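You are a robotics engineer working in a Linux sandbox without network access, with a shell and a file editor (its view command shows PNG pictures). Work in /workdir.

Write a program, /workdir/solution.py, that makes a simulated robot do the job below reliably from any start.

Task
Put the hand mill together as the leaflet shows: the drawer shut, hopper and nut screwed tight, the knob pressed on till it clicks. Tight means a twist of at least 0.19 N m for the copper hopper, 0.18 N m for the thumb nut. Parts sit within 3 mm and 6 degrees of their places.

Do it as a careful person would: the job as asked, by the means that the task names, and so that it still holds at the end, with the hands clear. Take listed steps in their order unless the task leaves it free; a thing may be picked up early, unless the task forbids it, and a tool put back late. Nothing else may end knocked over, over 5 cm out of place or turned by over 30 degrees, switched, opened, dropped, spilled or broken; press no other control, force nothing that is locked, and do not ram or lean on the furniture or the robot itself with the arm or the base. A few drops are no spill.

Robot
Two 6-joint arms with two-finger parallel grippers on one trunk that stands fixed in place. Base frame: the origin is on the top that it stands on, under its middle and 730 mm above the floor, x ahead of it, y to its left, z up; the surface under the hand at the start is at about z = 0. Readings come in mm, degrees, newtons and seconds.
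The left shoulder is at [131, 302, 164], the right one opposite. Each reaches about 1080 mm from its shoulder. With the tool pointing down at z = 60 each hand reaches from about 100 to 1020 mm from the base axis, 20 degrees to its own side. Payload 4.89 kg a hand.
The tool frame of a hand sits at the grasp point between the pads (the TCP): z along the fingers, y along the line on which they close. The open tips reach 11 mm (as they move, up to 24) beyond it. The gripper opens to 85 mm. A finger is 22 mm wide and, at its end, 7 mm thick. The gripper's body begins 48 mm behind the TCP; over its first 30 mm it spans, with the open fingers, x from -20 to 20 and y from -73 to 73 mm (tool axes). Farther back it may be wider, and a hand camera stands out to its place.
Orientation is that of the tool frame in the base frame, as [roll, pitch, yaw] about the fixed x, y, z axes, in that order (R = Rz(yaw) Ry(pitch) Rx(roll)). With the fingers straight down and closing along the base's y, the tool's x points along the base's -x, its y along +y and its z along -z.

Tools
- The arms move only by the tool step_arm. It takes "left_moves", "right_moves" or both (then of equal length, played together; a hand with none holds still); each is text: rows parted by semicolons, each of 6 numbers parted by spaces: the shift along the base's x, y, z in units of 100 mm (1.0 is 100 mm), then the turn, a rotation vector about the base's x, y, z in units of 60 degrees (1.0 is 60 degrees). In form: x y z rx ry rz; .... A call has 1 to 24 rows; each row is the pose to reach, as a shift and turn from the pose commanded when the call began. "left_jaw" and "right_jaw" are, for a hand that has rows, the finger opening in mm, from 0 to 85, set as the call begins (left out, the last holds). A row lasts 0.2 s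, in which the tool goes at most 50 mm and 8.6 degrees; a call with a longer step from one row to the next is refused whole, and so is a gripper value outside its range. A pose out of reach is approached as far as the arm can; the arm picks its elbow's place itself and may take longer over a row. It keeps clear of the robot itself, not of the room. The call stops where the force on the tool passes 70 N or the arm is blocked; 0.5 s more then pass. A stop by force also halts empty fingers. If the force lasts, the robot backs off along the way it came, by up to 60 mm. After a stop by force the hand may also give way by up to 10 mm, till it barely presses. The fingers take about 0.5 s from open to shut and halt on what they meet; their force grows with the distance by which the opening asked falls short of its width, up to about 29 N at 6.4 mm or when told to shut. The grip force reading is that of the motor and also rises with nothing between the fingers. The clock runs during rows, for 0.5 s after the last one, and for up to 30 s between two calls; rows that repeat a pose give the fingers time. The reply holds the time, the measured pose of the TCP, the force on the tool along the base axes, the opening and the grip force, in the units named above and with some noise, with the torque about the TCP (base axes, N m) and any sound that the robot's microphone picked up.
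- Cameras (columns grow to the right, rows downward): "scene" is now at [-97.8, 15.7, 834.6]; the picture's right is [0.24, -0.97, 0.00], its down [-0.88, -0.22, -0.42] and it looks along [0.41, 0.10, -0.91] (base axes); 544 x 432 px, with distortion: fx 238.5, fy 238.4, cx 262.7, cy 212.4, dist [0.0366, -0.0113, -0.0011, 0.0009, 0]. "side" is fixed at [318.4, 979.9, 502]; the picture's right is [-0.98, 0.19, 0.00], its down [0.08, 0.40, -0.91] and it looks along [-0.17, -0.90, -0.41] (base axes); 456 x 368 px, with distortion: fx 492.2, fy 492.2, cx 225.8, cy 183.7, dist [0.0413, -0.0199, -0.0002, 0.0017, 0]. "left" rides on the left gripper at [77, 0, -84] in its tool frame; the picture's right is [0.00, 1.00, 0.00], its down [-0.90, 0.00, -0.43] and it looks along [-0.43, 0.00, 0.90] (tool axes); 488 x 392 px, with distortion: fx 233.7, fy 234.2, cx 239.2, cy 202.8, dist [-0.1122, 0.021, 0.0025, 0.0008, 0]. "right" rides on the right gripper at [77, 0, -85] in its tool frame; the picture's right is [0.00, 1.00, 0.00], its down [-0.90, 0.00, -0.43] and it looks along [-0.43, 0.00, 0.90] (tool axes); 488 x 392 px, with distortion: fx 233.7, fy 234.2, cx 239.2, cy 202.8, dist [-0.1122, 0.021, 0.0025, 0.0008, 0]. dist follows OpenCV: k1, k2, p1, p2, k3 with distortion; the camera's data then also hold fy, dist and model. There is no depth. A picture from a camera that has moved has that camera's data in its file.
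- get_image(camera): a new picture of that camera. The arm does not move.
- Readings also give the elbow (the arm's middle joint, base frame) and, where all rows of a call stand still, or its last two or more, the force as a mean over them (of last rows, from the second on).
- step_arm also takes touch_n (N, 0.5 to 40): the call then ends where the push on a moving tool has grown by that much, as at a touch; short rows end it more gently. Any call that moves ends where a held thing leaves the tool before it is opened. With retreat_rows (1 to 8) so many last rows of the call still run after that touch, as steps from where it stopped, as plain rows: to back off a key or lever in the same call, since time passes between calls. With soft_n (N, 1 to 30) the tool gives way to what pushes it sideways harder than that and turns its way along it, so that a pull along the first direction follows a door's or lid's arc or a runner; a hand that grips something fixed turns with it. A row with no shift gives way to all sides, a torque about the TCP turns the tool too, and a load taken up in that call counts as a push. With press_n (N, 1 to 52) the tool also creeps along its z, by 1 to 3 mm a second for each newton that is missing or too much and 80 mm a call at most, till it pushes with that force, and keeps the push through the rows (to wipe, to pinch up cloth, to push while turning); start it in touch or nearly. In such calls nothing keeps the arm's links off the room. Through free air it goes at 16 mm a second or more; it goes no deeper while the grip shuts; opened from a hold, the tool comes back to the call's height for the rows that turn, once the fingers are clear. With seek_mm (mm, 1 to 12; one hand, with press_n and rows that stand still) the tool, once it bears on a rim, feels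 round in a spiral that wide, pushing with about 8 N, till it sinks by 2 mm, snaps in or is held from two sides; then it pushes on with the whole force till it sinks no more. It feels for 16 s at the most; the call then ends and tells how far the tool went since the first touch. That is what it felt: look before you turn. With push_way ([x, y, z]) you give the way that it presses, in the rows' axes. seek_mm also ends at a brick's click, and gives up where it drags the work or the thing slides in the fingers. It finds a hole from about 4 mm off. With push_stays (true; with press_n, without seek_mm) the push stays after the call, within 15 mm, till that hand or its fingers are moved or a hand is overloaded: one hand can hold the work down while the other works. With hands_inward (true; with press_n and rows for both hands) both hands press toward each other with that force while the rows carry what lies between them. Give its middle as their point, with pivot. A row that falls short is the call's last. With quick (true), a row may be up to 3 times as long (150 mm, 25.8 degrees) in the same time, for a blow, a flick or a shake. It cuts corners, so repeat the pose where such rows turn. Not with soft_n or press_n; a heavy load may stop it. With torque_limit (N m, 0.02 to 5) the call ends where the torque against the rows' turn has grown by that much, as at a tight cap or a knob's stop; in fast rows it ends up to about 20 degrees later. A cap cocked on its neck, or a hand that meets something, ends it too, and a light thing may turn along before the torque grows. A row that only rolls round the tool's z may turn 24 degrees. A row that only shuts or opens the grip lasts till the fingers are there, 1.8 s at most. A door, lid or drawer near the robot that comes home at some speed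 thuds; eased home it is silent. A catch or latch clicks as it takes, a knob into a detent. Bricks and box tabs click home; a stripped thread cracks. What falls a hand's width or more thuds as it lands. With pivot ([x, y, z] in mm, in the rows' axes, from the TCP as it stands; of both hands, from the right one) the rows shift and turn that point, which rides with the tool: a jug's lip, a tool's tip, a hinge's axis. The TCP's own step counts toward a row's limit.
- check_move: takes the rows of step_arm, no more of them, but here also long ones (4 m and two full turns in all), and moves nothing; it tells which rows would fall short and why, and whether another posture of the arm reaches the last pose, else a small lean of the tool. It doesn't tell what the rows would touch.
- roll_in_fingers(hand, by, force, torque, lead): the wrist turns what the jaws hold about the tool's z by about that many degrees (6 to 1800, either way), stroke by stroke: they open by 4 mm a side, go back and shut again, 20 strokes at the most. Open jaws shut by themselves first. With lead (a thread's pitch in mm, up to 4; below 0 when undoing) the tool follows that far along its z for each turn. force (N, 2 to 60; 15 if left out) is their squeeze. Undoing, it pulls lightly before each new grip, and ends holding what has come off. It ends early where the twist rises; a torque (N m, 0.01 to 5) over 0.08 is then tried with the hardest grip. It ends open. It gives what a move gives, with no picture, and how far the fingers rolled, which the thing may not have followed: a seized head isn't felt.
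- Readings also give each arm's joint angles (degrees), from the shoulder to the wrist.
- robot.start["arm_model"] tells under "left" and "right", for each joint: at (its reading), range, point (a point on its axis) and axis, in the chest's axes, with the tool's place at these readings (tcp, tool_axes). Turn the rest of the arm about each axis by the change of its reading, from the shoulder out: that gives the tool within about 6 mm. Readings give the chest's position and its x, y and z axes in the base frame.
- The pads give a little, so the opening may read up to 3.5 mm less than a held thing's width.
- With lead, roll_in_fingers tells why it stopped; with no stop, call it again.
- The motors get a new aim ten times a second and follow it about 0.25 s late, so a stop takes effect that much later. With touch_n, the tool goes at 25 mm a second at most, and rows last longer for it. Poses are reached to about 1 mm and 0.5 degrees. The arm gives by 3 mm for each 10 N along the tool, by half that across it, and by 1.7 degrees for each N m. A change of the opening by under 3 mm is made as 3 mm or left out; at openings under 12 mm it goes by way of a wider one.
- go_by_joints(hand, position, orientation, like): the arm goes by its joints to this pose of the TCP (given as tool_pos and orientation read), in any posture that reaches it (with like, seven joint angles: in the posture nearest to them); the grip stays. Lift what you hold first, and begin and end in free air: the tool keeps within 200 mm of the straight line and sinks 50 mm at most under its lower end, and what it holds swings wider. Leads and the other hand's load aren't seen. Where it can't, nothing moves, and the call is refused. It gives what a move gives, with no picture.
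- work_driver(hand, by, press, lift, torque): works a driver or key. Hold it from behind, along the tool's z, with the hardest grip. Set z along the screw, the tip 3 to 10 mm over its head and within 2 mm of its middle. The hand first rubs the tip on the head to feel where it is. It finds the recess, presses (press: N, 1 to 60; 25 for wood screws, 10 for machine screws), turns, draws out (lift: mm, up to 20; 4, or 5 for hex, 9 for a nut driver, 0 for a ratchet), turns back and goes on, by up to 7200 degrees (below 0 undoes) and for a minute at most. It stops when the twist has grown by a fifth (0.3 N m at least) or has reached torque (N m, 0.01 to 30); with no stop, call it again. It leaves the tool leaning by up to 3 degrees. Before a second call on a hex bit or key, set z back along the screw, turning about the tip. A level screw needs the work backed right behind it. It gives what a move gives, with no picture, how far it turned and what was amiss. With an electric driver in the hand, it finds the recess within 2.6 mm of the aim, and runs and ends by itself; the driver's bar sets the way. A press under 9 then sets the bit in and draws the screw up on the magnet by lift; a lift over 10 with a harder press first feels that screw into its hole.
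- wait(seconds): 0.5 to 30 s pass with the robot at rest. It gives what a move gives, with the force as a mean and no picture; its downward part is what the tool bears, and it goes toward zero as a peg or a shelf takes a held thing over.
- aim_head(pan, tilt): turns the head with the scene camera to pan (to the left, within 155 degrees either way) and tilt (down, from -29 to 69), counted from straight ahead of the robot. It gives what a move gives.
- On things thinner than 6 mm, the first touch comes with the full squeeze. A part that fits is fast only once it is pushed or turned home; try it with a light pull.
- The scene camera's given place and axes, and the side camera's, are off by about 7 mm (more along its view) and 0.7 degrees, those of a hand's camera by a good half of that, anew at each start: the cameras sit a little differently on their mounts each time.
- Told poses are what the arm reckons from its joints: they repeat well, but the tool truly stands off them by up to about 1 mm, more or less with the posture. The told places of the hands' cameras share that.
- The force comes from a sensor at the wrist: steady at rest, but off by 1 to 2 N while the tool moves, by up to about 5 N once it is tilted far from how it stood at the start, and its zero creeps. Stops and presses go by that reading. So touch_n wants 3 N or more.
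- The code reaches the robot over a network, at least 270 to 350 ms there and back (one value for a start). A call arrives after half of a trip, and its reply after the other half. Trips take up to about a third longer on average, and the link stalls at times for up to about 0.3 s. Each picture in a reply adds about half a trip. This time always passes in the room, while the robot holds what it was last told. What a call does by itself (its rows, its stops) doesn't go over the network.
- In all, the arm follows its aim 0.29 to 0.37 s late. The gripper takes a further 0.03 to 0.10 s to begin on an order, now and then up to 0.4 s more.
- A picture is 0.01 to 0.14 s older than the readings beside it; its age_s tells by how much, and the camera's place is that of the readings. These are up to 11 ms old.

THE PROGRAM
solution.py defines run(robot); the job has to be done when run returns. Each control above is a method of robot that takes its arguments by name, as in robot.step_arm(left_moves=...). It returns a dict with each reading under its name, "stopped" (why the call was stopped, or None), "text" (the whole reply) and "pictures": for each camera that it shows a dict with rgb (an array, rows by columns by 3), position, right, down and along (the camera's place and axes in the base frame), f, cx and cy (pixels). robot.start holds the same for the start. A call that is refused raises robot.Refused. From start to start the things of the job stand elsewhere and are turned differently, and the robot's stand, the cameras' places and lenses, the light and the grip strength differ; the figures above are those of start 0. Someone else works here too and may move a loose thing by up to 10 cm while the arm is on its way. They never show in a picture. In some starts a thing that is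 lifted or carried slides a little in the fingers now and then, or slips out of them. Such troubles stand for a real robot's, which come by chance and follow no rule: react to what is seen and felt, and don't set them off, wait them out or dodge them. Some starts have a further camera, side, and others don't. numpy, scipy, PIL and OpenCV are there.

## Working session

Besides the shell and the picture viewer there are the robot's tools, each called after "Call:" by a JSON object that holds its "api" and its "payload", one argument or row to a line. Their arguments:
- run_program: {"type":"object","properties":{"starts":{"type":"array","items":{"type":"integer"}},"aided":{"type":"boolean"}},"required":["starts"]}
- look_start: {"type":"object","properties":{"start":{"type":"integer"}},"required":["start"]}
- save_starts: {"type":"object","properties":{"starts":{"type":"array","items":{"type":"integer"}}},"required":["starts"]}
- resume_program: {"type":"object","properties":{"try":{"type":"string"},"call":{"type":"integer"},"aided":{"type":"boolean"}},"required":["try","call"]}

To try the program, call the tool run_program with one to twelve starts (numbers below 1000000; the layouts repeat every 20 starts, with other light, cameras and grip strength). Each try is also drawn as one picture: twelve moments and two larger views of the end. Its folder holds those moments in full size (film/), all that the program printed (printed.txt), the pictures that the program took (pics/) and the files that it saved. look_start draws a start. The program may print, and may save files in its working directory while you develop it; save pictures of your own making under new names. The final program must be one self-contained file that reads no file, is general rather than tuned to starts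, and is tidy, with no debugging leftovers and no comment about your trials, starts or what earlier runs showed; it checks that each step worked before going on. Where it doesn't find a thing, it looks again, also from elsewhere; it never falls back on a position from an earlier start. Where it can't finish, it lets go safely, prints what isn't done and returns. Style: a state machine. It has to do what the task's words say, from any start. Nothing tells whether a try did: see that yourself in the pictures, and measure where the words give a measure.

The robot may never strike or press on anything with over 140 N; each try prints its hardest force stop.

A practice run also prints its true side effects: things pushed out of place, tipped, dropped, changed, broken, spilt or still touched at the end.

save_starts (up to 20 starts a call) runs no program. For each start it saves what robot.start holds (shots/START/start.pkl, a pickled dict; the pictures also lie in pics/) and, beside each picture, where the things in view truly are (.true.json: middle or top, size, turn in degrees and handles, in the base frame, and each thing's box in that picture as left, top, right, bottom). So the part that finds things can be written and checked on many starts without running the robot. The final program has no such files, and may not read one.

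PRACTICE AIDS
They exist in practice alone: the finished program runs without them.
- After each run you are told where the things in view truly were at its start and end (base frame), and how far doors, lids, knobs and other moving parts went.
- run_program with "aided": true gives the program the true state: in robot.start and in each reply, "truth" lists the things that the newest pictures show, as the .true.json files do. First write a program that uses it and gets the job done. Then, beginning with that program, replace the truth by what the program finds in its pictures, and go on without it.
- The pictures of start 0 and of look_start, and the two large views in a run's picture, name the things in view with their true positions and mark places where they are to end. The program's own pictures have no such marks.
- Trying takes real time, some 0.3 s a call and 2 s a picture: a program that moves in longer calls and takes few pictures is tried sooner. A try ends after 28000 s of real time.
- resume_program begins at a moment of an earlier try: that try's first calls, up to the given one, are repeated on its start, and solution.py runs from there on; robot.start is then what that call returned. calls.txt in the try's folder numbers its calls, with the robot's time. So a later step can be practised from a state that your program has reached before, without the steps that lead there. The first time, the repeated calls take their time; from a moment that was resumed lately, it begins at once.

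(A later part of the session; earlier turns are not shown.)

```bash
cd /workdir; ls; wc -l src/*
```

```text
dev
go
pics
runs
shots
solution.py
src
start0
tt.py
    98 src/10_geometry.py
     6 src/15_stuff.py
   201 src/20_shapes.py
    88 src/25_parts.py
   158 src/30_robot.py
   249 src/40_vision.py
   271 src/45_search.py
   274 src/50_motion.py
   315 src/55_bench.py
   386 src/60_grasps.py
   318 src/70_hands.py
   243 src/80_job.py
  2607 total
```

```bash
cd /workdir; cat src/80_job*
```

```text
# ======================================================================================
# The job, as a state machine. Each state does one step, checks it and names the next state.
# ======================================================================================

class State(enum.Enum):
    SURVEY = 'find everything'
    CHOOSE = 'choose the next step'
    FIND = 'find the {}'
    TAKE = 'take the {}'
    SET = 'set the {} down'
    CHECK = 'put the {} in'
    SHUT = 'shut the {}'
    SCREW = 'screw the {} tight'
    TIGHTEN = 'screw the {} tight on the held crank'
    AIM = 'turn the {} to its place'
    PRESS = 'press the {} on till it clicks'
    INSPECT = 'look the mill over'
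    RECOVER = 'get clear after a hitch'
    LEAVE = 'take the hands away'
    END = 'end'


class Job:
    TORQUES = {'hopper': 0.26, 'nut': 0.25}   # N m, well over what counts as tight
    AFTER = {'drawer': [(State.SHUT, 'drawer')], 'hopper': [(State.SCREW, 'hopper')],
             'nut': [(State.TIGHTEN, 'nut'), (State.AIM, 'crank')], 'knob': [(State.PRESS, 'knob')]}
    SLACK = {'drawer': 12, 'crank': 6.5}      # how far from where it was let go a part may be seen, if not 3 mm
    PATIENCE = 20                             # tries for one step

    def __init__(self, robot):
        self.rig = Rig(robot)
        self.bench = Bench(self.rig)
        self.planner = Planner(self.bench)
        self.hands = Hands(self.bench, self.planner)
        self.steps = [(State.SURVEY, None)] + [step for name in PARTS for step in self.steps_of(name)]
        self.steps.append((State.INSPECT, None))
        self.tries = self.hitches = 0   # in the present step
        self.taking = None
        self.sounds = 0   # how many sounds had been heard when the present part was set down

    def steps_of(self, name):
        return [(State.CHECK, name)] + self.AFTER.get(name, [])

    @property
    def part(self):
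        return PARTS.get(self.steps[0][1])

    def run(self, state=State.CHOOSE):
        while state is not State.END:
            try:
                state = getattr(self, state.name.lower())()
            except Hitch as hitch:
                print(f'Hitch: {hitch}')
                self.hitches += 1
                self.planner.vary()
                state = {State.RECOVER: State.CHOOSE, State.LEAVE: State.END}.get(state, State.RECOVER)
        for state, name in self.steps:
            print('Not done: ' + state.value.format(name))

    def done(self):
        state, name = self.steps.pop(0)
        print('Done: ' + state.value.format(name))
        self.tries = self.hitches = self.planner.whim = 0
        return State.CHOOSE

    # ---- States ----

    def choose(self):
        self.tries += 1
        if not self.steps or self.tries > self.PATIENCE:
            return State.LEAVE
        if any(arm.load for arm in self.rig.arms):
            return State.RECOVER
        if self.part is None or self.part.name in self.bench.seated:
            return self.steps[0][0]
        return State.TAKE if all(name in self.rig.things for name in PARTS) else State.FIND

    def survey(self):
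        self.bench.survey()
        return self.done()

    def find(self):
        """Parts that were last near the mill are looked for in it first."""
        bench, lost = self.bench, [part for part in PARTS.values() if part.name not in self.rig.things]
        for part in lost:
            if norm(self.rig.last_seen[part] - place_of(bench.seat(part))) < 130 and part is self.part:
                if self.see_in_mill(part):
                    return State.CHOOSE
        bench.find(lost)
        return State.CHOOSE

    def take(self):
        bench = self.bench
        self.taking = self.planner.next_move(self.part, self.favourite_spin())
        if self.taking is None:
            if self.part.name not in bench.seated:
                bench.study(self.part)
            raise Hitch(f'no hand can take the {self.part.name}')
        arm, part = self.taking.arm, self.taking.load.part
        T = bench.pose(part.name)
        plain = T[2, 2] > 0.99 and not part.blind and bench.ground.bears_flat(part, T)
        if not plain and part.name not in bench.seated and (part, arm) not in bench.studied:
            bench.study(part, arm)
            return State.CHOOSE
        if self.hands.take(self.taking):
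            return State.SET
        self.planner.vary()
        return State.CHOOSE

    def set(self):
        self.sounds = len(self.rig.heard)
        if self.taking.aside:
            self.hands.set_aside(self.taking.arm, self.taking.aside)
            return State.CHOOSE
        self.hands.set_in(self.taking.arm, self.favourite_spin())
        return State.CHECK

    def check(self):
        part = self.part
        if self.sits_within(part, norm(part.entry[0]) + self.SLACK.get(part.name, 3)):
            return self.done() if self.steps[0][0] is State.CHECK else State.CHOOSE
        if part.name not in self.bench.seated:
            raise Hitch(f'the {part.name} is not in the mill')
        print(f'The {part.name} sits {self.bench.off_seat(part)[0]:.0f} mm off its seat and is set in anew.')
        return State.TAKE if self.tries < self.PATIENCE else State.LEAVE

    def shut(self):
        self.hands.push_drawer(force=min(4 + 4 * self.tries, 30))
        return self.done() if self.sits_home(self.part) else State.CHOOSE

    def screw(self):
        return self.after_screwing(self.hands.screw(self.part, 16, 2, self.TORQUES['hopper']))

    def tighten(self):
        if not self.planner.holding(self.bench.crank_turn()):
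            direction = self.planner.direction_to_hold()
            if direction is None:
                raise Hitch('no hand can hold the crank')
            self.hands.turn_crank(direction)
            return State.CHOOSE
        return self.after_screwing(self.hands.tighten_nut(self.TORQUES['nut']))

    def aim(self):
        if not self.see_in_mill(self.part):
            raise Hitch('the crank is not in the mill')
        if abs(self.bench.crank_turn()) < 1.5:
            return self.done()
        self.hands.turn_crank(0)
        return State.CHOOSE

    def press(self):
        clicked = self.hands.clicked(self.sounds) or self.hands.press_knob()
        return self.done() if self.sits_home(self.part) and clicked else State.CHOOSE

    def inspect(self):
        """Look at the mill from all sides; steps whose result has not held are done again."""
        bench, again = self.bench, []
        arm = self.rig.nearer_first(bench.middle('stand'))[0]
        front = bearing(bench.pose('stand')[:3, 1])
        views = bench.look_around(bench.middle('stand') + 50 * Z, 260, sides=[(front + yaw, -25) for yaw in (0, 90, 200)])
        bench.refit_mill(arm, views)
        for name in ('drawer', 'hopper', 'lid', 'crank', 'nut', 'knob', 'brush'):
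            if not bench.sight_in_mill(PARTS[name], views) or bench.off_seat(PARTS[name])[0] > 3:
                print(f'The {name} does not sit as it should.')
                again += self.steps_of(name) if name in ('drawer', 'knob', 'brush') else []
        if abs(bench.crank_turn()) > 3.5:
            again.append((State.AIM, 'crank'))
        self.steps[1:1] = again
        return self.done()

    def recover(self):
        """Put down what is held, bring both hands into free air, and doubt where the things at hand are."""
        bench, taking, self.taking = self.bench, self.taking, None
        for arm in self.rig.arms:
            self.hands.withdraw(arm)
            if arm.load:
                part = arm.load.part
                self.hands.set_aside(arm, self.planner.free_goals(part, part.rests[:2], place_of(arm.pose)))
        for part in PARTS.values():
            if part.name not in bench.seated and (self.hitches % 4 == 0 or taking and part is taking.load.part):
                bench.doubt(part)
        for part in [PARTS['crank']] * (self.part is PARTS['knob']) + [self.part]:
            if part and part.name in bench.seated:
                self.see_in_mill(part)
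        return State.CHOOSE

    def leave(self):
        for arm in self.rig.arms:
            if arm.load:
                self.hands.feel(arm, shift(0, 0, -arm.pose[2, 3]) @ arm.pose, -Z)
                self.hands.let_go(arm)
            self.hands.withdraw(arm)
        for arm in self.rig.arms:
            self.rig.travel(arm, arm.home)
        return State.END

    # ---- Helpers ----

    def after_screwing(self, tight):
        """A part whose thread has not caught is set on anew."""
        part = self.part
        if self.sits_home(part) and tight:
            return self.done()
        loose = part.name in self.bench.seated and self.bench.off_seat(part)[0] > norm(part.entry[0]) - 1.5
        return State.TAKE if loose else State.CHOOSE

    def favourite_spin(self):
        """The crank is set on such that it can be held while the nut is screwed."""
        return self.planner.direction_to_hold() if self.part.name == 'crank' else None

    def see_in_mill(self, part, as_expected=lambda: True):
        """Note how a part sits in the mill, or forget it if it is not there; returns whether it is.

        A look from where the hand is will do if it shows what is expected; else there are looks from round about.
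        """
        bench = self.bench
        place = carry(bench.pose(part.name) if part.name in bench.seated else bench.seat(part), part.model.middle)
        arm = min(self.rig.arms, key=lambda arm: norm(place_of(arm.pose) - place))
        if norm(place_of(arm.pose) - place) < 220:
            views = [arm.look()]
            if bench.refit_mill(arm, views) and bench.sight_in_mill(part, views) and as_expected():
                return True
        for _ in range(2):
            views = bench.look_around(place, 210, [arm, self.rig.other(arm)], bench.LOW_SIDES)
            if views and bench.refit_mill(arm, views) and bench.sight_in_mill(part, views):
                return True
        bench.forget(part)
        return False

    def sits_within(self, part, limit):
        """Whether a part is seen to sit straight in the mill, at most this far from its seat."""
        def sits():
            off, tilt = self.bench.off_seat(part)
            return off < limit and tilt < (12 if part.name in ('crank', 'knob') else 6)

        return self.see_in_mill(part, sits) and sits()

    def sits_home(self, part):
        return self.sits_within(part, 2.2)


def run(robot):
    Job(robot).run()
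```

```bash
cd /workdir; cat src/60_grasps*
```

```text
# ======================================================================================
# Planning: how a part can be taken where it lies, and set down where it is wanted.
# ======================================================================================

@dataclass(frozen=True, eq=False)
class Grip:
    """The hand's pose in a part's frame; for a round part, but for a turn about its axis."""
    pose: np.ndarray
    width: float
    cost: float


@functools.cache
def grips(part, hold):
    """The grips in which the pads cover enough of a hold, and meet nothing wider.

    The pads reach by `bite` beyond the point that they take. A leaning hand may take it off their middle,
    so that their lower corners stay off the ground.
    """
    line, tip, found = np.linspace(Z * hold.span[0], Z * hold.span[1], 41), fingertip(hold.width), []
    length, yaws = hold.span[1] - hold.span[0], (0,) if part.round else (0, 180)
    centred = [(bite, 0) for bite in (12, 8, 4, 1, -2)]
    cornered = [(bite, side * off) for bite, off in ((7, 4), (3, 4), (6, 7), (3, 7)) for side in (-1, 1)]
    pads = np.array(list(itertools.product(np.linspace(-7, 7, 5), np.array([-1, 1]) * (hold.width / 2 + 0.8),
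                                           np.linspace(tip - PAD_LENGTH, tip, 12))))
    for (rank, height), yaw, lean in itertools.product(enumerate(hold.heights), yaws, range(-180, 180, 10)):
        for bite, off in centred + cornered * (lean % 90 != 0):
            pose = pointing(Z * height, yaw, lean) @ shift(off, 0, bite - tip)
            x, _, z = carry(inverse(pose), line).T
            share = min(((abs(x) < 9.5) & (z < tip) & (z > tip - PAD_LENGTH)).mean() * length / min(length, 18), 1)
            pose = hold.at @ pose
            if (share > 0.5 and part.model.gap(carry(pose, pads)).min() > 0
                    and distance(gripper(int(hold.width) + 12), pose, part.model, np.eye(4), reach=3) > 2):
                cost = 2 * rank + 15 * (1 - share) + 0.1 * (12 - bite) + 0.3 * abs(off)
                found.append(Grip(pose, hold.width, cost + 4 * (hold is not part.holds[0])))
    return found


@dataclass
class Goal:
    """Where a part is to go: its poses where it is let go, at the mouth of its fit, and in free air."""
    path: list
    cost: float = 0.0
    spin: float = None   # its turn in the seat; None for a place on the table

    def steps(self):
        return sampled(self.path, 30)


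@dataclass
class Taking:
    arm: Arm
    load: Load
    opening: float
    clear: np.ndarray    # the hand's poses: in free air before the grip,
    pose: np.ndarray     # at the grip,
    lifted: np.ndarray   # and in free air after it
    goal: Goal = None    # where the part can be brought in this grip
    aside: list = None   # all its goals on the table, if it is not bound for its seat


@dataclass
class Stance:
    """A stroke of an empty hand, and the pose in free air from which it begins."""
    arm: Arm
    stroke: list
    clear: np.ndarray
    choice: object = None


def slant_cost(poses, camera_down):
    """What it costs that hands are not upright, `camera_down` times as much if the camera sinks; may be infinite."""
    rise, sideways, down = np.clip(poses[:, 2, :3] * (1, 1, -1), -1, 1).T
    tilt, roll = np.degrees(np.arccos(down)), np.degrees(np.arcsin(abs(sideways)))
    cost = (tilt / 16 + (tilt / 25) ** 2) * np.where(rise > 0, 1, camera_down) + 0.3 * roll
    return np.where((tilt > 66) | (roll > 28), np.inf, cost)


def first_found(results):
    """The first result that is not None; the later ones are not worked out."""
    return next(filter(None, results), None)


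def without_spin(part, T, like):
    """A round part's pose, turned about its axis to agree with another."""
    return frame(place_of(T), T[:3, 2], like[:3, 0]) if part.round else T


def upward(T):
    """The ways in which a hand may lift its load, best first."""
    return Z, unit(Z - T[:3, 2]), -T[:3, 2]


def sampled(poses, step=12.0):
    """A path through these poses in short steps."""
    return [blend(A, B, share) for A, B in zip(poses, poses[1:])
            for share in np.linspace(0, 1, int(max(apart(A, B)) / step) + 2)[:-1]] + [poses[-1]]


def swept_hand(gap):
    """The space that a hand at this opening sweeps as it rolls."""
    hull = gripper(gap).hull
    levels = np.linspace(hull[:, 2].min(), hull[:, 2].max(), 17)
    radii = [np.hypot(*hull[abs(hull[:, 2] - z) < 8, :2].T).max() for z in levels]
    return Model(Lathe(BLACK, [(0, levels[0])] + list(zip(radii, levels)) + [(0, levels[-1])]))


class Planner:
    RELEASE = 14   # by how much the fingers open to let go
    NEARBY = 40    # a loose part as near as this to a hand's way may be what bars it
    BERTH = 2.5    # the least distance of a hand from things that it has no business with

    def __init__(self, bench):
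        self.bench, self.rig = bench, bench.rig
        self.near = set()   # the loose things that the hand has business with
        self.whim = 0.0     # how much chance adds to costs, so that what failed is next tried otherwise

    def vary(self):
        self.whim = min(self.whim + 1.5, 8)

    def cheapest_first(self, offers):
        """Sorts tuples that begin with a cost."""
        return sorted(offers, key=lambda offer: offer[0] + self.whim * self.rig.chance.random())

    def reachable(self, arm, T, whole=False, load=None):
        posture = arm.linkage.posture(T)
        return posture is not None and self.rig.arm_room(arm, posture, self.rig.other(arm).waiting, whole, load)[0] >= 0

    def fits(self, model, T, margin, berth=-np.inf, among=None):
        """Whether a placed model keeps its distance from the table and from all things."""
        near = {'board', 'stand', *self.bench.seated, *self.near}
        for name in self.rig.things if among is None else among:
            least = margin if name in near else max(margin, berth)
            if distance(model, T, *self.rig.things[name], reach=max(least, 0) + 0.1) < least:
                return False
        return carry(T, model.hull)[:, 2].min() >= margin

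    def hand_fits(self, arm, T, gap, margin=1.2):
        return self.fits(gripper(round(gap)), T, margin, self.BERTH) and self.reachable(arm, T)

    def way_out(self, arm, T, gap, load=None, least=50.0, ways=None):
        """A pose in free air that a straight line from T leads to; None if there is none."""
        back, y, start = -T[:3, 2], T[:3, 1], arm.linkage.posture(T)
        for way in () if start is None else ways or (unit(back + 0.5 * (Z - y * y[2])), back, Z):
            for length in np.arange(10.0, 230.0, 12.0):
                pose = shift(way * length) @ T
                if (not self.hand_fits(arm, pose, gap, min(length / 10, 4))
                        or abs(arm.linkage.posture(pose) - start).max() > 60
                        or load and not self.fits(load.part.model, pose @ load.hold, -2.5)):
                    break
                if length >= least and self.reachable(arm, pose, whole=True, load=load):
                    return pose
        return None

    def stroke_fits(self, arm, stroke, gap):
        postures = [arm.linkage.posture(T) for T in stroke]
        return (all(q is not None for q in postures) and abs(np.diff(postures, axis=0)).max(initial=0) < 40
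                and all(self.hand_fits(arm, T, gap) for T in stroke))

    def stance(self, choices, gap, arms=None):
        """The easiest of these (cost, stroke, choice) for an empty hand at this opening; None if none goes."""
        offers = [(cost + max(strains), Stance(arm, stroke, None, choice))
                  for cost, stroke, choice in choices for arm in arms or self.rig.arms
                  for strains in [[arm.strain(T) for T in (stroke[0], stroke[-1])]] if None not in strains]
        for _, stance in self.cheapest_first(offers):
            arm, stroke = stance.arm, stance.stroke
            if self.stroke_fits(arm, stroke, gap) and self.way_out(arm, stroke[-1], gap) is not None:
                stance.clear = self.way_out(arm, stroke[0], gap, least=65)
                if stance.clear is not None:
                    return stance
        return None

    # ---- Goals ----

    def seat_goals(self, part, favourite=None):
        """A part's ways into its seat. Spins far from a favourite one cost more."""
        if part.name == 'drawer':
            return [Goal(self.bench.entry(part), 0.0, 0.0)]
        best = favourite or 0.0
        costs = {'crank': lambda off: abs(wrapped(off)) / 3, 'knob': lambda off: abs(wrapped(off, 180)) / 15}
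        return [Goal(self.bench.entry(part, best + off), costs.get(part.name, lambda off: 0)(off), best + off)
                for off in range(0, 360, 15)]

    def free_goals(self, part, rests, near, spared=()):
        """Ways to set a part down in these rests, at roomy places on the board, away from the `spared` spaces."""
        places = carry(self.bench.pose('board'), [(x, y, BOARD_TOP) for x in range(-80, 81, 20) for y in range(-260, 261, 20)])
        drawer = PARTS['drawer']
        taken = self.bench.others('board', part.name)
        taken += [(drawer.model, T) for T in self.bench.entry(drawer) if 'drawer' not in self.bench.seated]
        room = np.min([model.gap(carry(inverse(T), places + Z * height)) - part.model.radius - margin
                       for spaces, margin in ((taken, 0), (spared, self.NEARBY))
                       for model, T in spaces for height in (10, 40, 70)], axis=0)
        worth = np.where(room > 12, np.minimum(room, 75) - np.linalg.norm(places - near, axis=1) / 15, -np.inf)
        goals = []
        for rank in range(4):
            if np.isfinite(worth.max()):
                place = places[worth.argmax()]
                worth[np.linalg.norm(places - place, axis=1) < 70] = -np.inf
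                for rest, yaw in itertools.product(rests, range(0, 360, 30)):
                    R = turn(Z * yaw) @ turn(rest)
                    T = shift(place - carry(R, part.model.middle) * (1, 1, 0) - Z * carry(R, part.model.hull)[:, 2].min()) @ R
                    goals.append(Goal([shift(0, 0, up) @ T for up in (0, 6, 40)], 2 * rank))
        return goals

    # ---- Moves ----

    def ranked(self, arm, load, options, camera_down):
        """Of (cost, the part's poses, item), the first dozen items that a quick test doesn't rule out."""
        hands = np.array([poses for _, poses, _ in options]) @ inverse(load.hold)
        costs = [cost for cost, _, _ in options] + slant_cost(hands[:, 0], camera_down)
        hull = np.vstack([gripper(round(load.width + more)).hull[more % 3::23] for more in (0, 8)])
        points = carry_all(hands.reshape(-1, 4, 4), hull).reshape(len(options), -1, 3)
        free = np.isfinite(costs) & (points[..., 2].min(1) > 1)
        for name, (model, T) in self.rig.things.items():
            if name != load.part.name and free.any():
                free[free] = model.gap_within(carry(inverse(T), points[free]), 1).min(1) >= 1
        offers = [(costs[k] + strain, k) for k in np.flatnonzero(free) if (strain := arm.strain(hands[k, 0])) is not None]
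        return itertools.islice((options[k][2] for _, k in self.cheapest_first(offers)
                                 if self.reachable(arm, hands[k, 0]) and self.reachable(arm, hands[k, -1])), 12)

    def taking(self, arm, load, P, berth):
        """How the hand gets round a part that lies at P, and lifts it; None if it can't."""
        part, T = load.part, P @ inverse(load.hold)
        width, without = load.width, {part.name: None}
        for opening in (width + 22, width + self.RELEASE, width + 8):
            if self.fits(gripper(round(opening)), T, 1.2, berth):
                with self.rig.supposing(**without):
                    lifted = self.way_out(arm, T, width, load, ways=upward(T)) if self.hand_fits(arm, T, width) else None
                clear = None if lifted is None else self.way_out(arm, T, opening, least=70)
                if clear is not None:
                    return Taking(arm, load, opening, clear, T, lifted)
        return None

    def giving(self, arm, load, goal):
        """The pose in free air from which the hand can bring its load to a goal and leave; None if none."""
        part, width = load.part, load.width
        stroke = sampled([T @ inverse(load.hold) for T in goal.path])
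        with self.rig.supposing(**{part.name: None}):
            loose = [name for name in self.rig.things if name not in ('board', 'stand', *self.bench.seated)]
            if not (self.stroke_fits(arm, stroke, width)
                    and all(self.fits(part.model, shift(0, 0, 3) @ T @ load.hold, 2.5, among=loose) for T in stroke)):
                return None
            clear = self.way_out(arm, stroke[-1], width, load, least=0, ways=upward(stroke[-1]))
        with self.rig.supposing(**{part.name: (part.model, goal.path[0])}):
            gap = width + self.RELEASE
            if clear is not None and self.hand_fits(arm, stroke[0], gap) and self.way_out(arm, stroke[0], gap) is not None:
                return clear
        return None

    def placing(self, arm, load, goals):
        """The cheapest goal to which the hand can bring its load, with the pose to begin from; None if none."""
        self.near = {load.part.name}
        for goal in self.ranked(arm, load, [(goal.cost, goal.steps, goal) for goal in goals], camera_down=2.0):
            clear = self.giving(arm, load, goal)
            if clear is not None:
                return goal, clear
        return None

    def least_slant(self, grip, poses, camera_down):
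        """The least cost of a grip's slant among these poses of its part, where the fingertips are off the ground."""
        hands = poses @ grip.pose
        tips = carry_all(hands, np.array([(x, y * (grip.width / 2 + 7), fingertip(grip.width))
                                          for x in (-11, 11) for y in (-1, 1)]))
        model, board = self.rig.things['board']
        free = np.minimum(tips[..., 2], model.gap(carry(inverse(board), tips))).min(1) > 1.2
        return np.where(free, slant_cost(hands, camera_down), np.inf).min()

    def move(self, part, goals):
        """The cheapest way to take a part such that it can be brought to one of the goals; None if none."""
        P, self.near = self.bench.pose(part.name), {part.name}
        starts = np.array([P @ turn(Z * spin) for spin in range(0, 360 if part.round else 1, 15)])
        ends, aside = np.array([goal.path[0] for goal in goals]), goals[0].spin is None
        axial = [name for name in self.bench.seated if name in Bench.FIRM and not aside and not any(part.seat[:2])]
        offers, cramped = [], None
        for grip in (grip for hold in (part.holds if aside else part.holds[:1]) for grip in grips(part, hold)):
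            cost = grip.cost + self.least_slant(grip, starts, 1.0)
            if np.isfinite(cost) and np.isfinite(cost := cost + self.least_slant(grip, ends, 2.0)):
                offers += [(cost + max(P[1, 3] * arm.side + 50, 0) / 40, arm, grip) for arm in self.rig.arms]
        for cost, arm, grip in self.cheapest_first(offers):
            if cramped and cost > cramped[0] + 3:
                break
            if axial and not self.fits(gripper(round(grip.width)), ends[0] @ grip.pose, 1.2, among=axial):
                continue
            load = Load(part, inverse(grip.pose), grip.width)
            spins = list(self.ranked(arm, load, [(0, [S], S) for S in starts], camera_down=1.0))
            placing = spins and self.placing(arm, load, goals)
            if not placing:
                continue
            for berth in (6.0,) if cramped else (6.0, self.BERTH):
                taking = first_found(self.taking(arm, load, S, berth) for S in spins)
                if taking:
                    taking.goal, taking.aside = placing[0], goals if aside else None
                    if berth > self.BERTH:
                        return taking
                    cramped = cost, taking
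        return cramped and cramped[1]

    def shift_aside(self, part, rests, spared=(), useful=lambda pose: True):
        """Take a part to set it down in one of these rests, at a pose that is `useful`; None if that can't be done."""
        goals = self.free_goals(part, rests, self.bench.middle(part.name), spared)
        while goals and (taking := self.move(part, goals)):
            T = taking.goal.path[0]
            if useful(T):
                taking.goal.cost -= 20
                return taking
            goals = [goal for goal in goals if apart(without_spin(part, goal.path[0], T), T)[1] > 20]
        return None

    def advance(self, part, favourite, foresight):
        """Take a part for its seat, or else to set it down otherwise: with `foresight`, so that it can then be seated."""
        def ready(T):
            with self.rig.supposing(**{part.name: (part.model, T)}):
                return self.move(part, self.seat_goals(part, favourite))

        turned = (part.rests[1], -part.rests[1]) if part.round else part.rests[1:2]
        if not foresight:
            self.vary()
            return self.shift_aside(part, part.rests[:1]) or self.shift_aside(part, turned)
        T = self.bench.pose(part.name)
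        askew = part.blind and not self.bench.ground.bears_flat(part, T)   # its tilt is then not known well enough
        return (None if askew else ready(T)) or first_found(
            self.shift_aside(part, rests, useful=ready) for rests in (part.rests[:1], turned))

    def clear_away(self, loose, space, margin):
        """Take one of the loose parts that lie within a margin of a space, the nearest first, to set it aside."""
        gaps = {part: min(distance(*placed, *self.rig.things[part.name], reach=margin) for placed in space) for part in loose}
        nearest = sorted((part for part in loose if gaps[part] < margin), key=gaps.get)
        return first_found(self.shift_aside(part, part.rests[:1], space) for part in nearest)

    def next_move(self, part, favourite=None):
        """The next move that brings a part nearer to its seat, be it to clear its way; None if there is none."""
        loose = [other for other in PARTS.values()
                 if other is not part and other.name in self.rig.things and other.name not in self.bench.seated]
        path = [(part.model, T) for T in sampled(self.bench.entry(part), 25)]

        def moves():
            yield self.clear_away(loose, path, 4)
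            for foresight in (True, False):
                yield self.advance(part, favourite, foresight)
                with self.rig.supposing(**{other.name: None for other in loose}):
                    wish = self.advance(part, favourite, foresight)
                if wish:
                    hands = [(gripper(85), T) for T in (wish.pose, wish.clear, wish.lifted)]
                    yield self.clear_away(loose, path + hands, self.NEARBY)

        return first_found(moves())

    # ---- Work with empty hands; strokes are planned on the mill as it stands ----

    def upright_over(self, place, gap, yaws=range(0, 360, 15), arms=None):
        """A stance with the fingers straight down and their tips at a place."""
        return self.stance([(0, [pointing(place + Z * fingertip(gap), yaw)], yaw) for yaw in yaws], gap, arms)

    def fork(self, direction, radius, lean, side):
        """The hand's pose with its fingers on both sides of the crank's arm, leaning outward."""
        out = heading(direction)
        pose = frame(out * radius + Z * 151, -out * np.sin(np.radians(lean)) - Z * np.cos(np.radians(lean)), out * side)
        return self.bench.pose('stand') @ pose @ shift(0, 0, 7 - fingertip(14))

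    def holding(self, direction):
        """Stances to hold the crank still with one hand while the other rolls the nut; None if there are none."""
        nut, rig = PARTS['nut'], self.rig
        place, gap = place_of(self.bench.entry(nut)[0]) + 2.5 * Z, nut.width + 10
        sweep = {'sweep': (swept_hand(gap), pointing(place + Z * (fingertip(gap) - 3)))}
        for lean, holder in itertools.product((60, 68, 54), rig.nearer_first(place + 200 * self.outward(direction))):
            pose, roller = self.fork(direction, 58, lean, -1), rig.other(holder)
            with rig.supposing(crank=None):
                hold = self.stance([(0, [pose], lean)], 34, [holder])
            if hold and distance(gripper(18), pose, *sweep['sweep']) > 9:
                with holder.stationed(pose), rig.supposing(holder=(gripper(18), pose), nut=None):
                    roll = self.upright_over(place, gap, arms=[roller])
                if roll:
                    return hold, roll
        return None

    def outward(self, direction):
        return self.bench.pose('stand')[:3, :3] @ heading(direction)

    def direction_to_hold(self):
        """A direction of the crank, in the stand's frame, in which it can be held even if it is a little off."""
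        yaw = bearing(self.bench.pose('stand')[:3, 0])
        for slack, wanted in itertools.product((8, 0), (60, -60, 75, -75, 45, -45, 90, -90, 30, -30, 110, -110, 0)):
            if all(self.holding(wanted - yaw + off) for off in {-slack, slack}):
                return wanted - yaw
        return None
```

```bash
cd /workdir; cat src/70_hands*
```

```text
# ======================================================================================
# Handling: taking, setting in, pushing, screwing and pressing.
# ======================================================================================

class Hands:
    ARRIVED = 3.0   # a part that stops short by less is in
    HOPS = [0 * Z] + [0.8 * heading(a) for a in range(0, 360, 90)] + [1.5 * heading(a) for a in range(45, 405, 60)]

    def __init__(self, bench, planner):
        self.bench, self.rig, self.planner = bench, bench.rig, planner

    # ---- Small moves ----

    def go(self, arm, T, jaw=None):
        self.rig.employ(arm)
        self.rig.travel(arm, T, jaw)

    def enter(self, arm, T):
        """Go straight to a pose among things, stopping at any touch."""
        stop = arm.line(T, pace=6, touch_n=6) or arm.settle(T)
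        if stop:
            raise Hitch(f'the {arm.name} hand met something: {stop}')

    def feel(self, arm, T, way, beyond=2.0, force=4):
        """Go slowly along a way to a pose and a little beyond; returns how far short of it the hand stopped."""
        arm.line(shift(way * beyond) @ T, pace=1.5, touch_n=force)
        return float((place_of(T) - place_of(arm.pose)) @ way)

    def withdraw(self, arm):
        """Bring a hand from among things into free air, and straight up if no better way is known."""
        if self.rig.arm_room(arm, arm.posture)[0] < -2:
            clear = self.planner.way_out(arm, arm.pose, arm.gap, arm.load)
            if clear is None:
                arm.line(shift(0, 0, 70) @ arm.pose @ shift(0, 0, -30 * (not arm.load)), pace=6, touch_n=15)
            else:
                arm.line(clear, pace=12)

    def let_go(self, arm, seated=False):
        load, arm.load = arm.load, None
        self.bench.note(load.part, arm.pose @ load.hold, seated=seated)
        self.planner.near = {load.part.name}
        arm.stay(2, jaw=load.width + Planner.RELEASE)
        self.withdraw(arm)

    # ---- Taking and setting down ----

    def take(self, taking):
        """Grip and lift a part; returns False, with the hand still clear, if it is not where it was thought."""
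        arm, load, bench = taking.arm, taking.load, self.bench
        part, T = load.part, taking.pose
        self.go(arm, taking.clear, taking.opening)
        before = bench.pose(part.name)
        if part.name not in bench.seated and not bench.refit(part, arm.look()):
            return False
        change = without_spin(part, bench.pose(part.name), before) @ inverse(before)
        if apart(change @ T, T)[0] > 4 or apart(change @ T, T)[1] > 8:
            return False
        self.enter(arm, change @ T)
        arm.stay(2, jaw=0)
        if not -4 < arm.gap - load.width < 2.5:
            arm.stay(2, jaw=taking.opening)
            raise Hitch(f'the fingers did not close on the {part.name}')
        seated, arm.load = part.name in bench.seated, load
        bench.forget(part)
        stop = arm.line(change @ taking.lifted, pace=10, **({'touch_n': 9} if seated else {}))
        if stop:
            self.let_go(arm, seated)
            raise Hitch(f'the {part.name} could not be lifted: {stop}')
        return True

    def bring(self, arm, goals):
        """Carry the load over the cheapest of the goals that `goals()` gives, true to a last look; returns it."""
        bench, load = self.bench, arm.load
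        for _ in range(4):
            placing = self.planner.placing(arm, load, goals())
            if placing is None:
                break
            goal, clear = placing
            self.go(arm, clear)
            before = goal.path[-1] @ inverse(load.hold)
            self.enter(arm, before)
            view = arm.look()
            bench.refit_load(arm, view)
            if goal.spin is not None:
                if not bench.refit_mill(arm, [view]):
                    continue
                goal.path = bench.entry(load.part, goal.spin)
            moved, turned = apart(goal.path[-1] @ inverse(load.hold), before)
            if moved < 4 and turned < 5:
                return goal
            self.withdraw(arm)
        raise Hitch(f'there is no way to set the {load.part.name} down')

    def set_aside(self, arm, goals):
        """Lower the load at one of the goals till it touches, and let go of it there."""
        down, above, _ = (T @ inverse(arm.load.hold) for T in self.bring(arm, lambda: goals).path)
        if not arm.line(above, pace=4, touch_n=4):
            self.feel(arm, down, -Z, beyond=8)
        self.let_go(arm)

    def set_in(self, arm, favourite=None):
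        """Bring the load into its seat, feeling for the fit, and let go of it there."""
        part = arm.load.part
        goal = self.bring(arm, lambda: self.planner.seat_goals(part, favourite))
        seat, mouth, above = (T @ inverse(arm.load.hold) for T in goal.path)
        way = unit(place_of(seat) - place_of(mouth))
        arm.settle(above)
        try:
            self.enter(arm, mouth)
            for hop in self.HOPS:
                aim = shift(hop) @ seat
                short = (place_of(aim) - place_of(arm.pose)) @ way
                arm.settle(shift(-way * short) @ aim)
                if self.sink(arm, aim, way):
                    return self.let_go(arm, seated=True)
                arm.line(shift(-way * 4) @ arm.pose, pace=4)
            raise Hitch(f'the {part.name} does not go in')
        except Hitch:
            if arm.load:
                arm.line(mouth, pace=4) or arm.line(above, pace=8)
            raise

    def sink(self, arm, aim, way):
        """Feel the load down to its seat, coaxing it wherever it catches; returns whether it got there."""
        name, caught = arm.load.part.name, np.inf
        while (short := self.feel(arm, aim, way, beyond=0 if name == 'drawer' else 8)) > self.ARRIVED:
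            if short > caught - 2 or name == 'knob':
                return False
            caught = short
            if name == 'crank' and short < 13:
                return self.twist(arm, aim)
            arm.stay(3, press_n=10, seek_mm=3, push_way=list(way))
            across = place_of(arm.pose) - place_of(aim)
            aim = shift(across - way * (across @ way)) @ aim
        if short < -6 and name != 'drawer':
            raise Hitch(f'no seat is felt under the {name}')
        return True

    def twist(self, arm, aim):
        """Turn the crank on the spindle's square under a light push till it drops, then turn it back."""
        axis, top = place_of(aim @ arm.load.hold), arm.pose[2, 3]

        def turned(angles):
            return [turn_about(axis, Z * a) @ shift(0, 0, arm.pose[2, 3] - aim[2, 3]) @ aim for a in angles]

        for sense in sorted((1, -1), key=lambda sense: arm.strain(turned([45 * sense])[0]) or 99):
            with self.rig.supposing(crank=None):
                free = [self.planner.stroke_fits(arm, turned(np.arange(0, end, 10) * sense), 22) for end in (55, 105)]
            angle = 0
            while free[0] and abs(angle) < (100 if free[1] else 50) and top - arm.pose[2, 3] < 2.5:
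                arm.follow(turned(angle + sense * np.arange(2.5, 11, 2.5)), press_n=5, push_way=[0, 0, -1])
                angle += 10 * sense
            dropped = top - arm.pose[2, 3] >= 2.5
            if dropped:
                dropped = self.feel(arm, turn_about(axis, Z * angle) @ aim, -Z) < self.ARRIVED
            arm.line(shift(0, 0, 0.5 if dropped else 2) @ arm.pose)
            arm.follow(turned(np.linspace(angle, 0, abs(angle) // 5 + 2)))
            if dropped or free[1]:
                return dropped
        return False

    # ---- Work on the mill with empty hands ----

    def begin(self, plan, gap, *parts):
        """Go to the stance that `plan()` gives and look at the mill and some parts; returns it, planned anew."""
        stance = plan(None)
        for _ in range(3):
            if stance is None:
                break
            arm, first = stance.arm, stance.stroke[0]
            self.go(arm, stance.clear, max(gap, 60))
            view = arm.look()
            if self.bench.refit_mill(arm, [view]):
                for part in parts:
                    if not self.bench.sight_in_mill(part, [view]):
                        raise Hitch(f'the {part.name} is not to be seen in the mill')
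            stance = plan(stance) or plan(None)
            if stance and stance.arm is arm and max(apart(stance.stroke[0], first)) < 6:
                arm.stay(2, jaw=gap)
                return stance
        raise Hitch('no hand gets to the mill for this step')

    def push_drawer(self, force):
        """Push the drawer home by its knob with closed fingers."""
        bench, drawer = self.bench, PARTS['drawer']

        def plan(earlier):
            stand, out = bench.pose('stand'), bench.off_seat(drawer)[0]
            contact = place_of(bench.seat(drawer)) + stand[:3, :3] @ (0, drawer.model.low[1] - 11, 15)
            strokes = [(lean / 8, [shift(stand[:3, 1] * -back) @ pointing(contact, bearing(stand[:3, 1]) + yaw, lean * side)
                                   @ shift(0, 0, -fingertip(0)) for back in (out + 10, out / 2, 2)], (yaw, lean))
                       for yaw, side in ((0, 1), (180, -1)) for lean in (0, 15, 30)]
            with self.rig.supposing(drawer=None):
                return self.planner.stance(*same_as(earlier, strokes, 0))

        stance = self.begin(plan, 0, drawer)
        arm, way = stance.arm, bench.pose('stand')[:3, 1]
        self.enter(arm, stance.stroke[0])
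        arm.line(shift(-way * 4) @ stance.stroke[-1], pace=4, touch_n=force)
        self.feel(arm, stance.stroke[-1], way, beyond=8, force=force)
        arm.line(shift(-way * 8) @ arm.pose, pace=8)
        bench.note(drawer, bench.seat(drawer), seated=True)
        self.withdraw(arm)

    def roll(self, arm, lead, torque):
        """Screw down what is between the fingers; returns how far it went and whether the twist rose to the torque."""
        sunk = 0.0
        for _ in range(3):
            reply = self.rig.call('roll_in_fingers', hand=arm.name, by=1000 if lead < 2 else 600, lead=lead, torque=torque)
            sunk += reply['fingers rolled'] * lead / 360
            if 'rose to the torque' in reply['text']:
                return sunk, True
        return sunk, False

    def over(self, part, bite, arms=None):
        """A plan for fingers on both sides of a part in the mill, with their tips this far under its top."""
        def plan(earlier):
            place = place_of(self.bench.seat(part)) + Z * (self.bench.off_seat(part)[0] + part.model.high[2] - bite)
            yaws = [earlier.choice] if earlier else range(0, 360, 15)
            with self.rig.supposing(**{part.name: None}):
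                return self.planner.upright_over(place, part.width + 10, yaws, [earlier.arm] if earlier else arms)
        return plan

    def screw(self, part, bite, lead, torque, arms=None):
        """Screw a part tight; returns whether the twist rose. One that jams high up is backed off again."""
        bench = self.bench
        stance = self.begin(self.over(part, bite, arms), part.width + Planner.RELEASE, part)
        arm, high = stance.arm, bench.off_seat(part)[0]
        self.enter(arm, stance.stroke[0])
        sunk, tight = self.roll(arm, lead, torque)
        if tight and high - sunk > 3.5:
            self.rig.call('roll_in_fingers', hand=arm.name, by=-min(360 * sunk / lead + 180, 1800), lead=-lead, force=40)
            tight, sunk = False, 0
        bench.note(part, shift(0, 0, max(high - sunk, 0)) @ bench.seat(part), seated=True)
        arm.stay(2, jaw=part.width + Planner.RELEASE)
        self.withdraw(arm)
        return tight

    def tighten_nut(self, torque):
        """One hand forks the crank, so that the spindle can't turn, while the other screws the nut."""
        bench, planner, crank = self.bench, self.planner, PARTS['crank']

        def plan(earlier):
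            stances = planner.holding(bench.crank_turn())
            return stances and stances[0]

        hold = self.begin(plan, 34, crank)
        holder = hold.arm
        self.enter(holder, hold.stroke[0])
        holder.stay(2, jaw=18)
        try:
            with holder.stationed(holder.pose):
                self.rig.things['holder'] = gripper(18), holder.pose
                return self.screw(PARTS['nut'], 14, 1, torque, [self.rig.other(holder)])
        finally:
            del self.rig.things['holder']
            self.withdraw(self.rig.other(holder))
            self.rig.travel(self.rig.other(holder), self.rig.other(holder).home)
            holder.stay(2, jaw=34)
            holder.line(hold.clear, pace=12)

    def turn_crank(self, direction):
        """Fork the crank from above and lead it round toward a direction, by a quarter turn at most."""
        bench, planner, crank = self.bench, self.planner, PARTS['crank']

        def plan(earlier):
            now = bench.crank_turn()
            by = np.clip(wrapped(direction - now), -95, 95)
            angles = now + np.linspace(0, by + np.sign(by), int(abs(by) / 4) + 2)
            strokes = [(lean / 5, [planner.fork(angle, 48, lean, side) for angle in angles], (lean, side))
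                       for lean in (0, 15) for side in (1, -1)]
            with self.rig.supposing(crank=None):
                return planner.stance(*same_as(earlier, strokes, 32))

        stance = self.begin(plan, 32, crank)
        arm, stand = stance.arm, bench.pose('stand')
        self.enter(arm, stance.stroke[0])
        arm.stay(2, jaw=16)
        stop = arm.follow(stance.stroke[1:], touch_n=12) or arm.settle(stance.stroke[-1])
        turned = wrapped(bearing(place_of(inverse(stand) @ arm.pose)) - bench.crank_turn())
        for name in ('crank', 'knob'):
            if name in bench.seated:
                bench.note(PARTS[name], turn_about(place_of(stand), Z * turned) @ bench.pose(name), seated=True)
        arm.stay(2, jaw=32)
        self.withdraw(arm)
        if stop:
            raise Hitch(f'the crank does not turn: {stop}')

    def press_knob(self):
        """Press on the knob with closed fingers, harder and harder; returns whether it clicked."""
        bench, knob = self.bench, PARTS['knob']

        def plan(earlier):
            top = carry(bench.pose('knob'), Z * (knob.model.high[2] + 4))
            yaws = [earlier.choice] if earlier else range(0, 360, 15)
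            return self.planner.upright_over(top, 0, yaws, earlier and [earlier.arm])

        stance = self.begin(plan, 0, knob)
        arm, top = stance.arm, stance.stroke[0]
        self.enter(arm, top)
        sounds = len(self.rig.heard)
        if self.feel(arm, shift(0, 0, -4) @ top, -Z, beyond=6) > -5:
            for force in (12, 20, 28, 36, 44, 52):
                if not self.clicked(sounds):
                    arm.stay(8, press_n=force)
        arm.line(shift(0, 0, 15) @ arm.pose, pace=3)
        self.withdraw(arm)
        return self.clicked(sounds)

    def clicked(self, since):
        return any('snap' in sound or 'click' in sound for sound in self.rig.heard[since:])


def same_as(earlier, strokes, gap):
    """The arguments of a search for a stance that keeps to an earlier one's arm and choice, if there is one."""
    if earlier is None:
        return strokes, gap, None
    return [stroke for stroke in strokes if stroke[2] == earlier.choice], gap, [earlier.arm]
```

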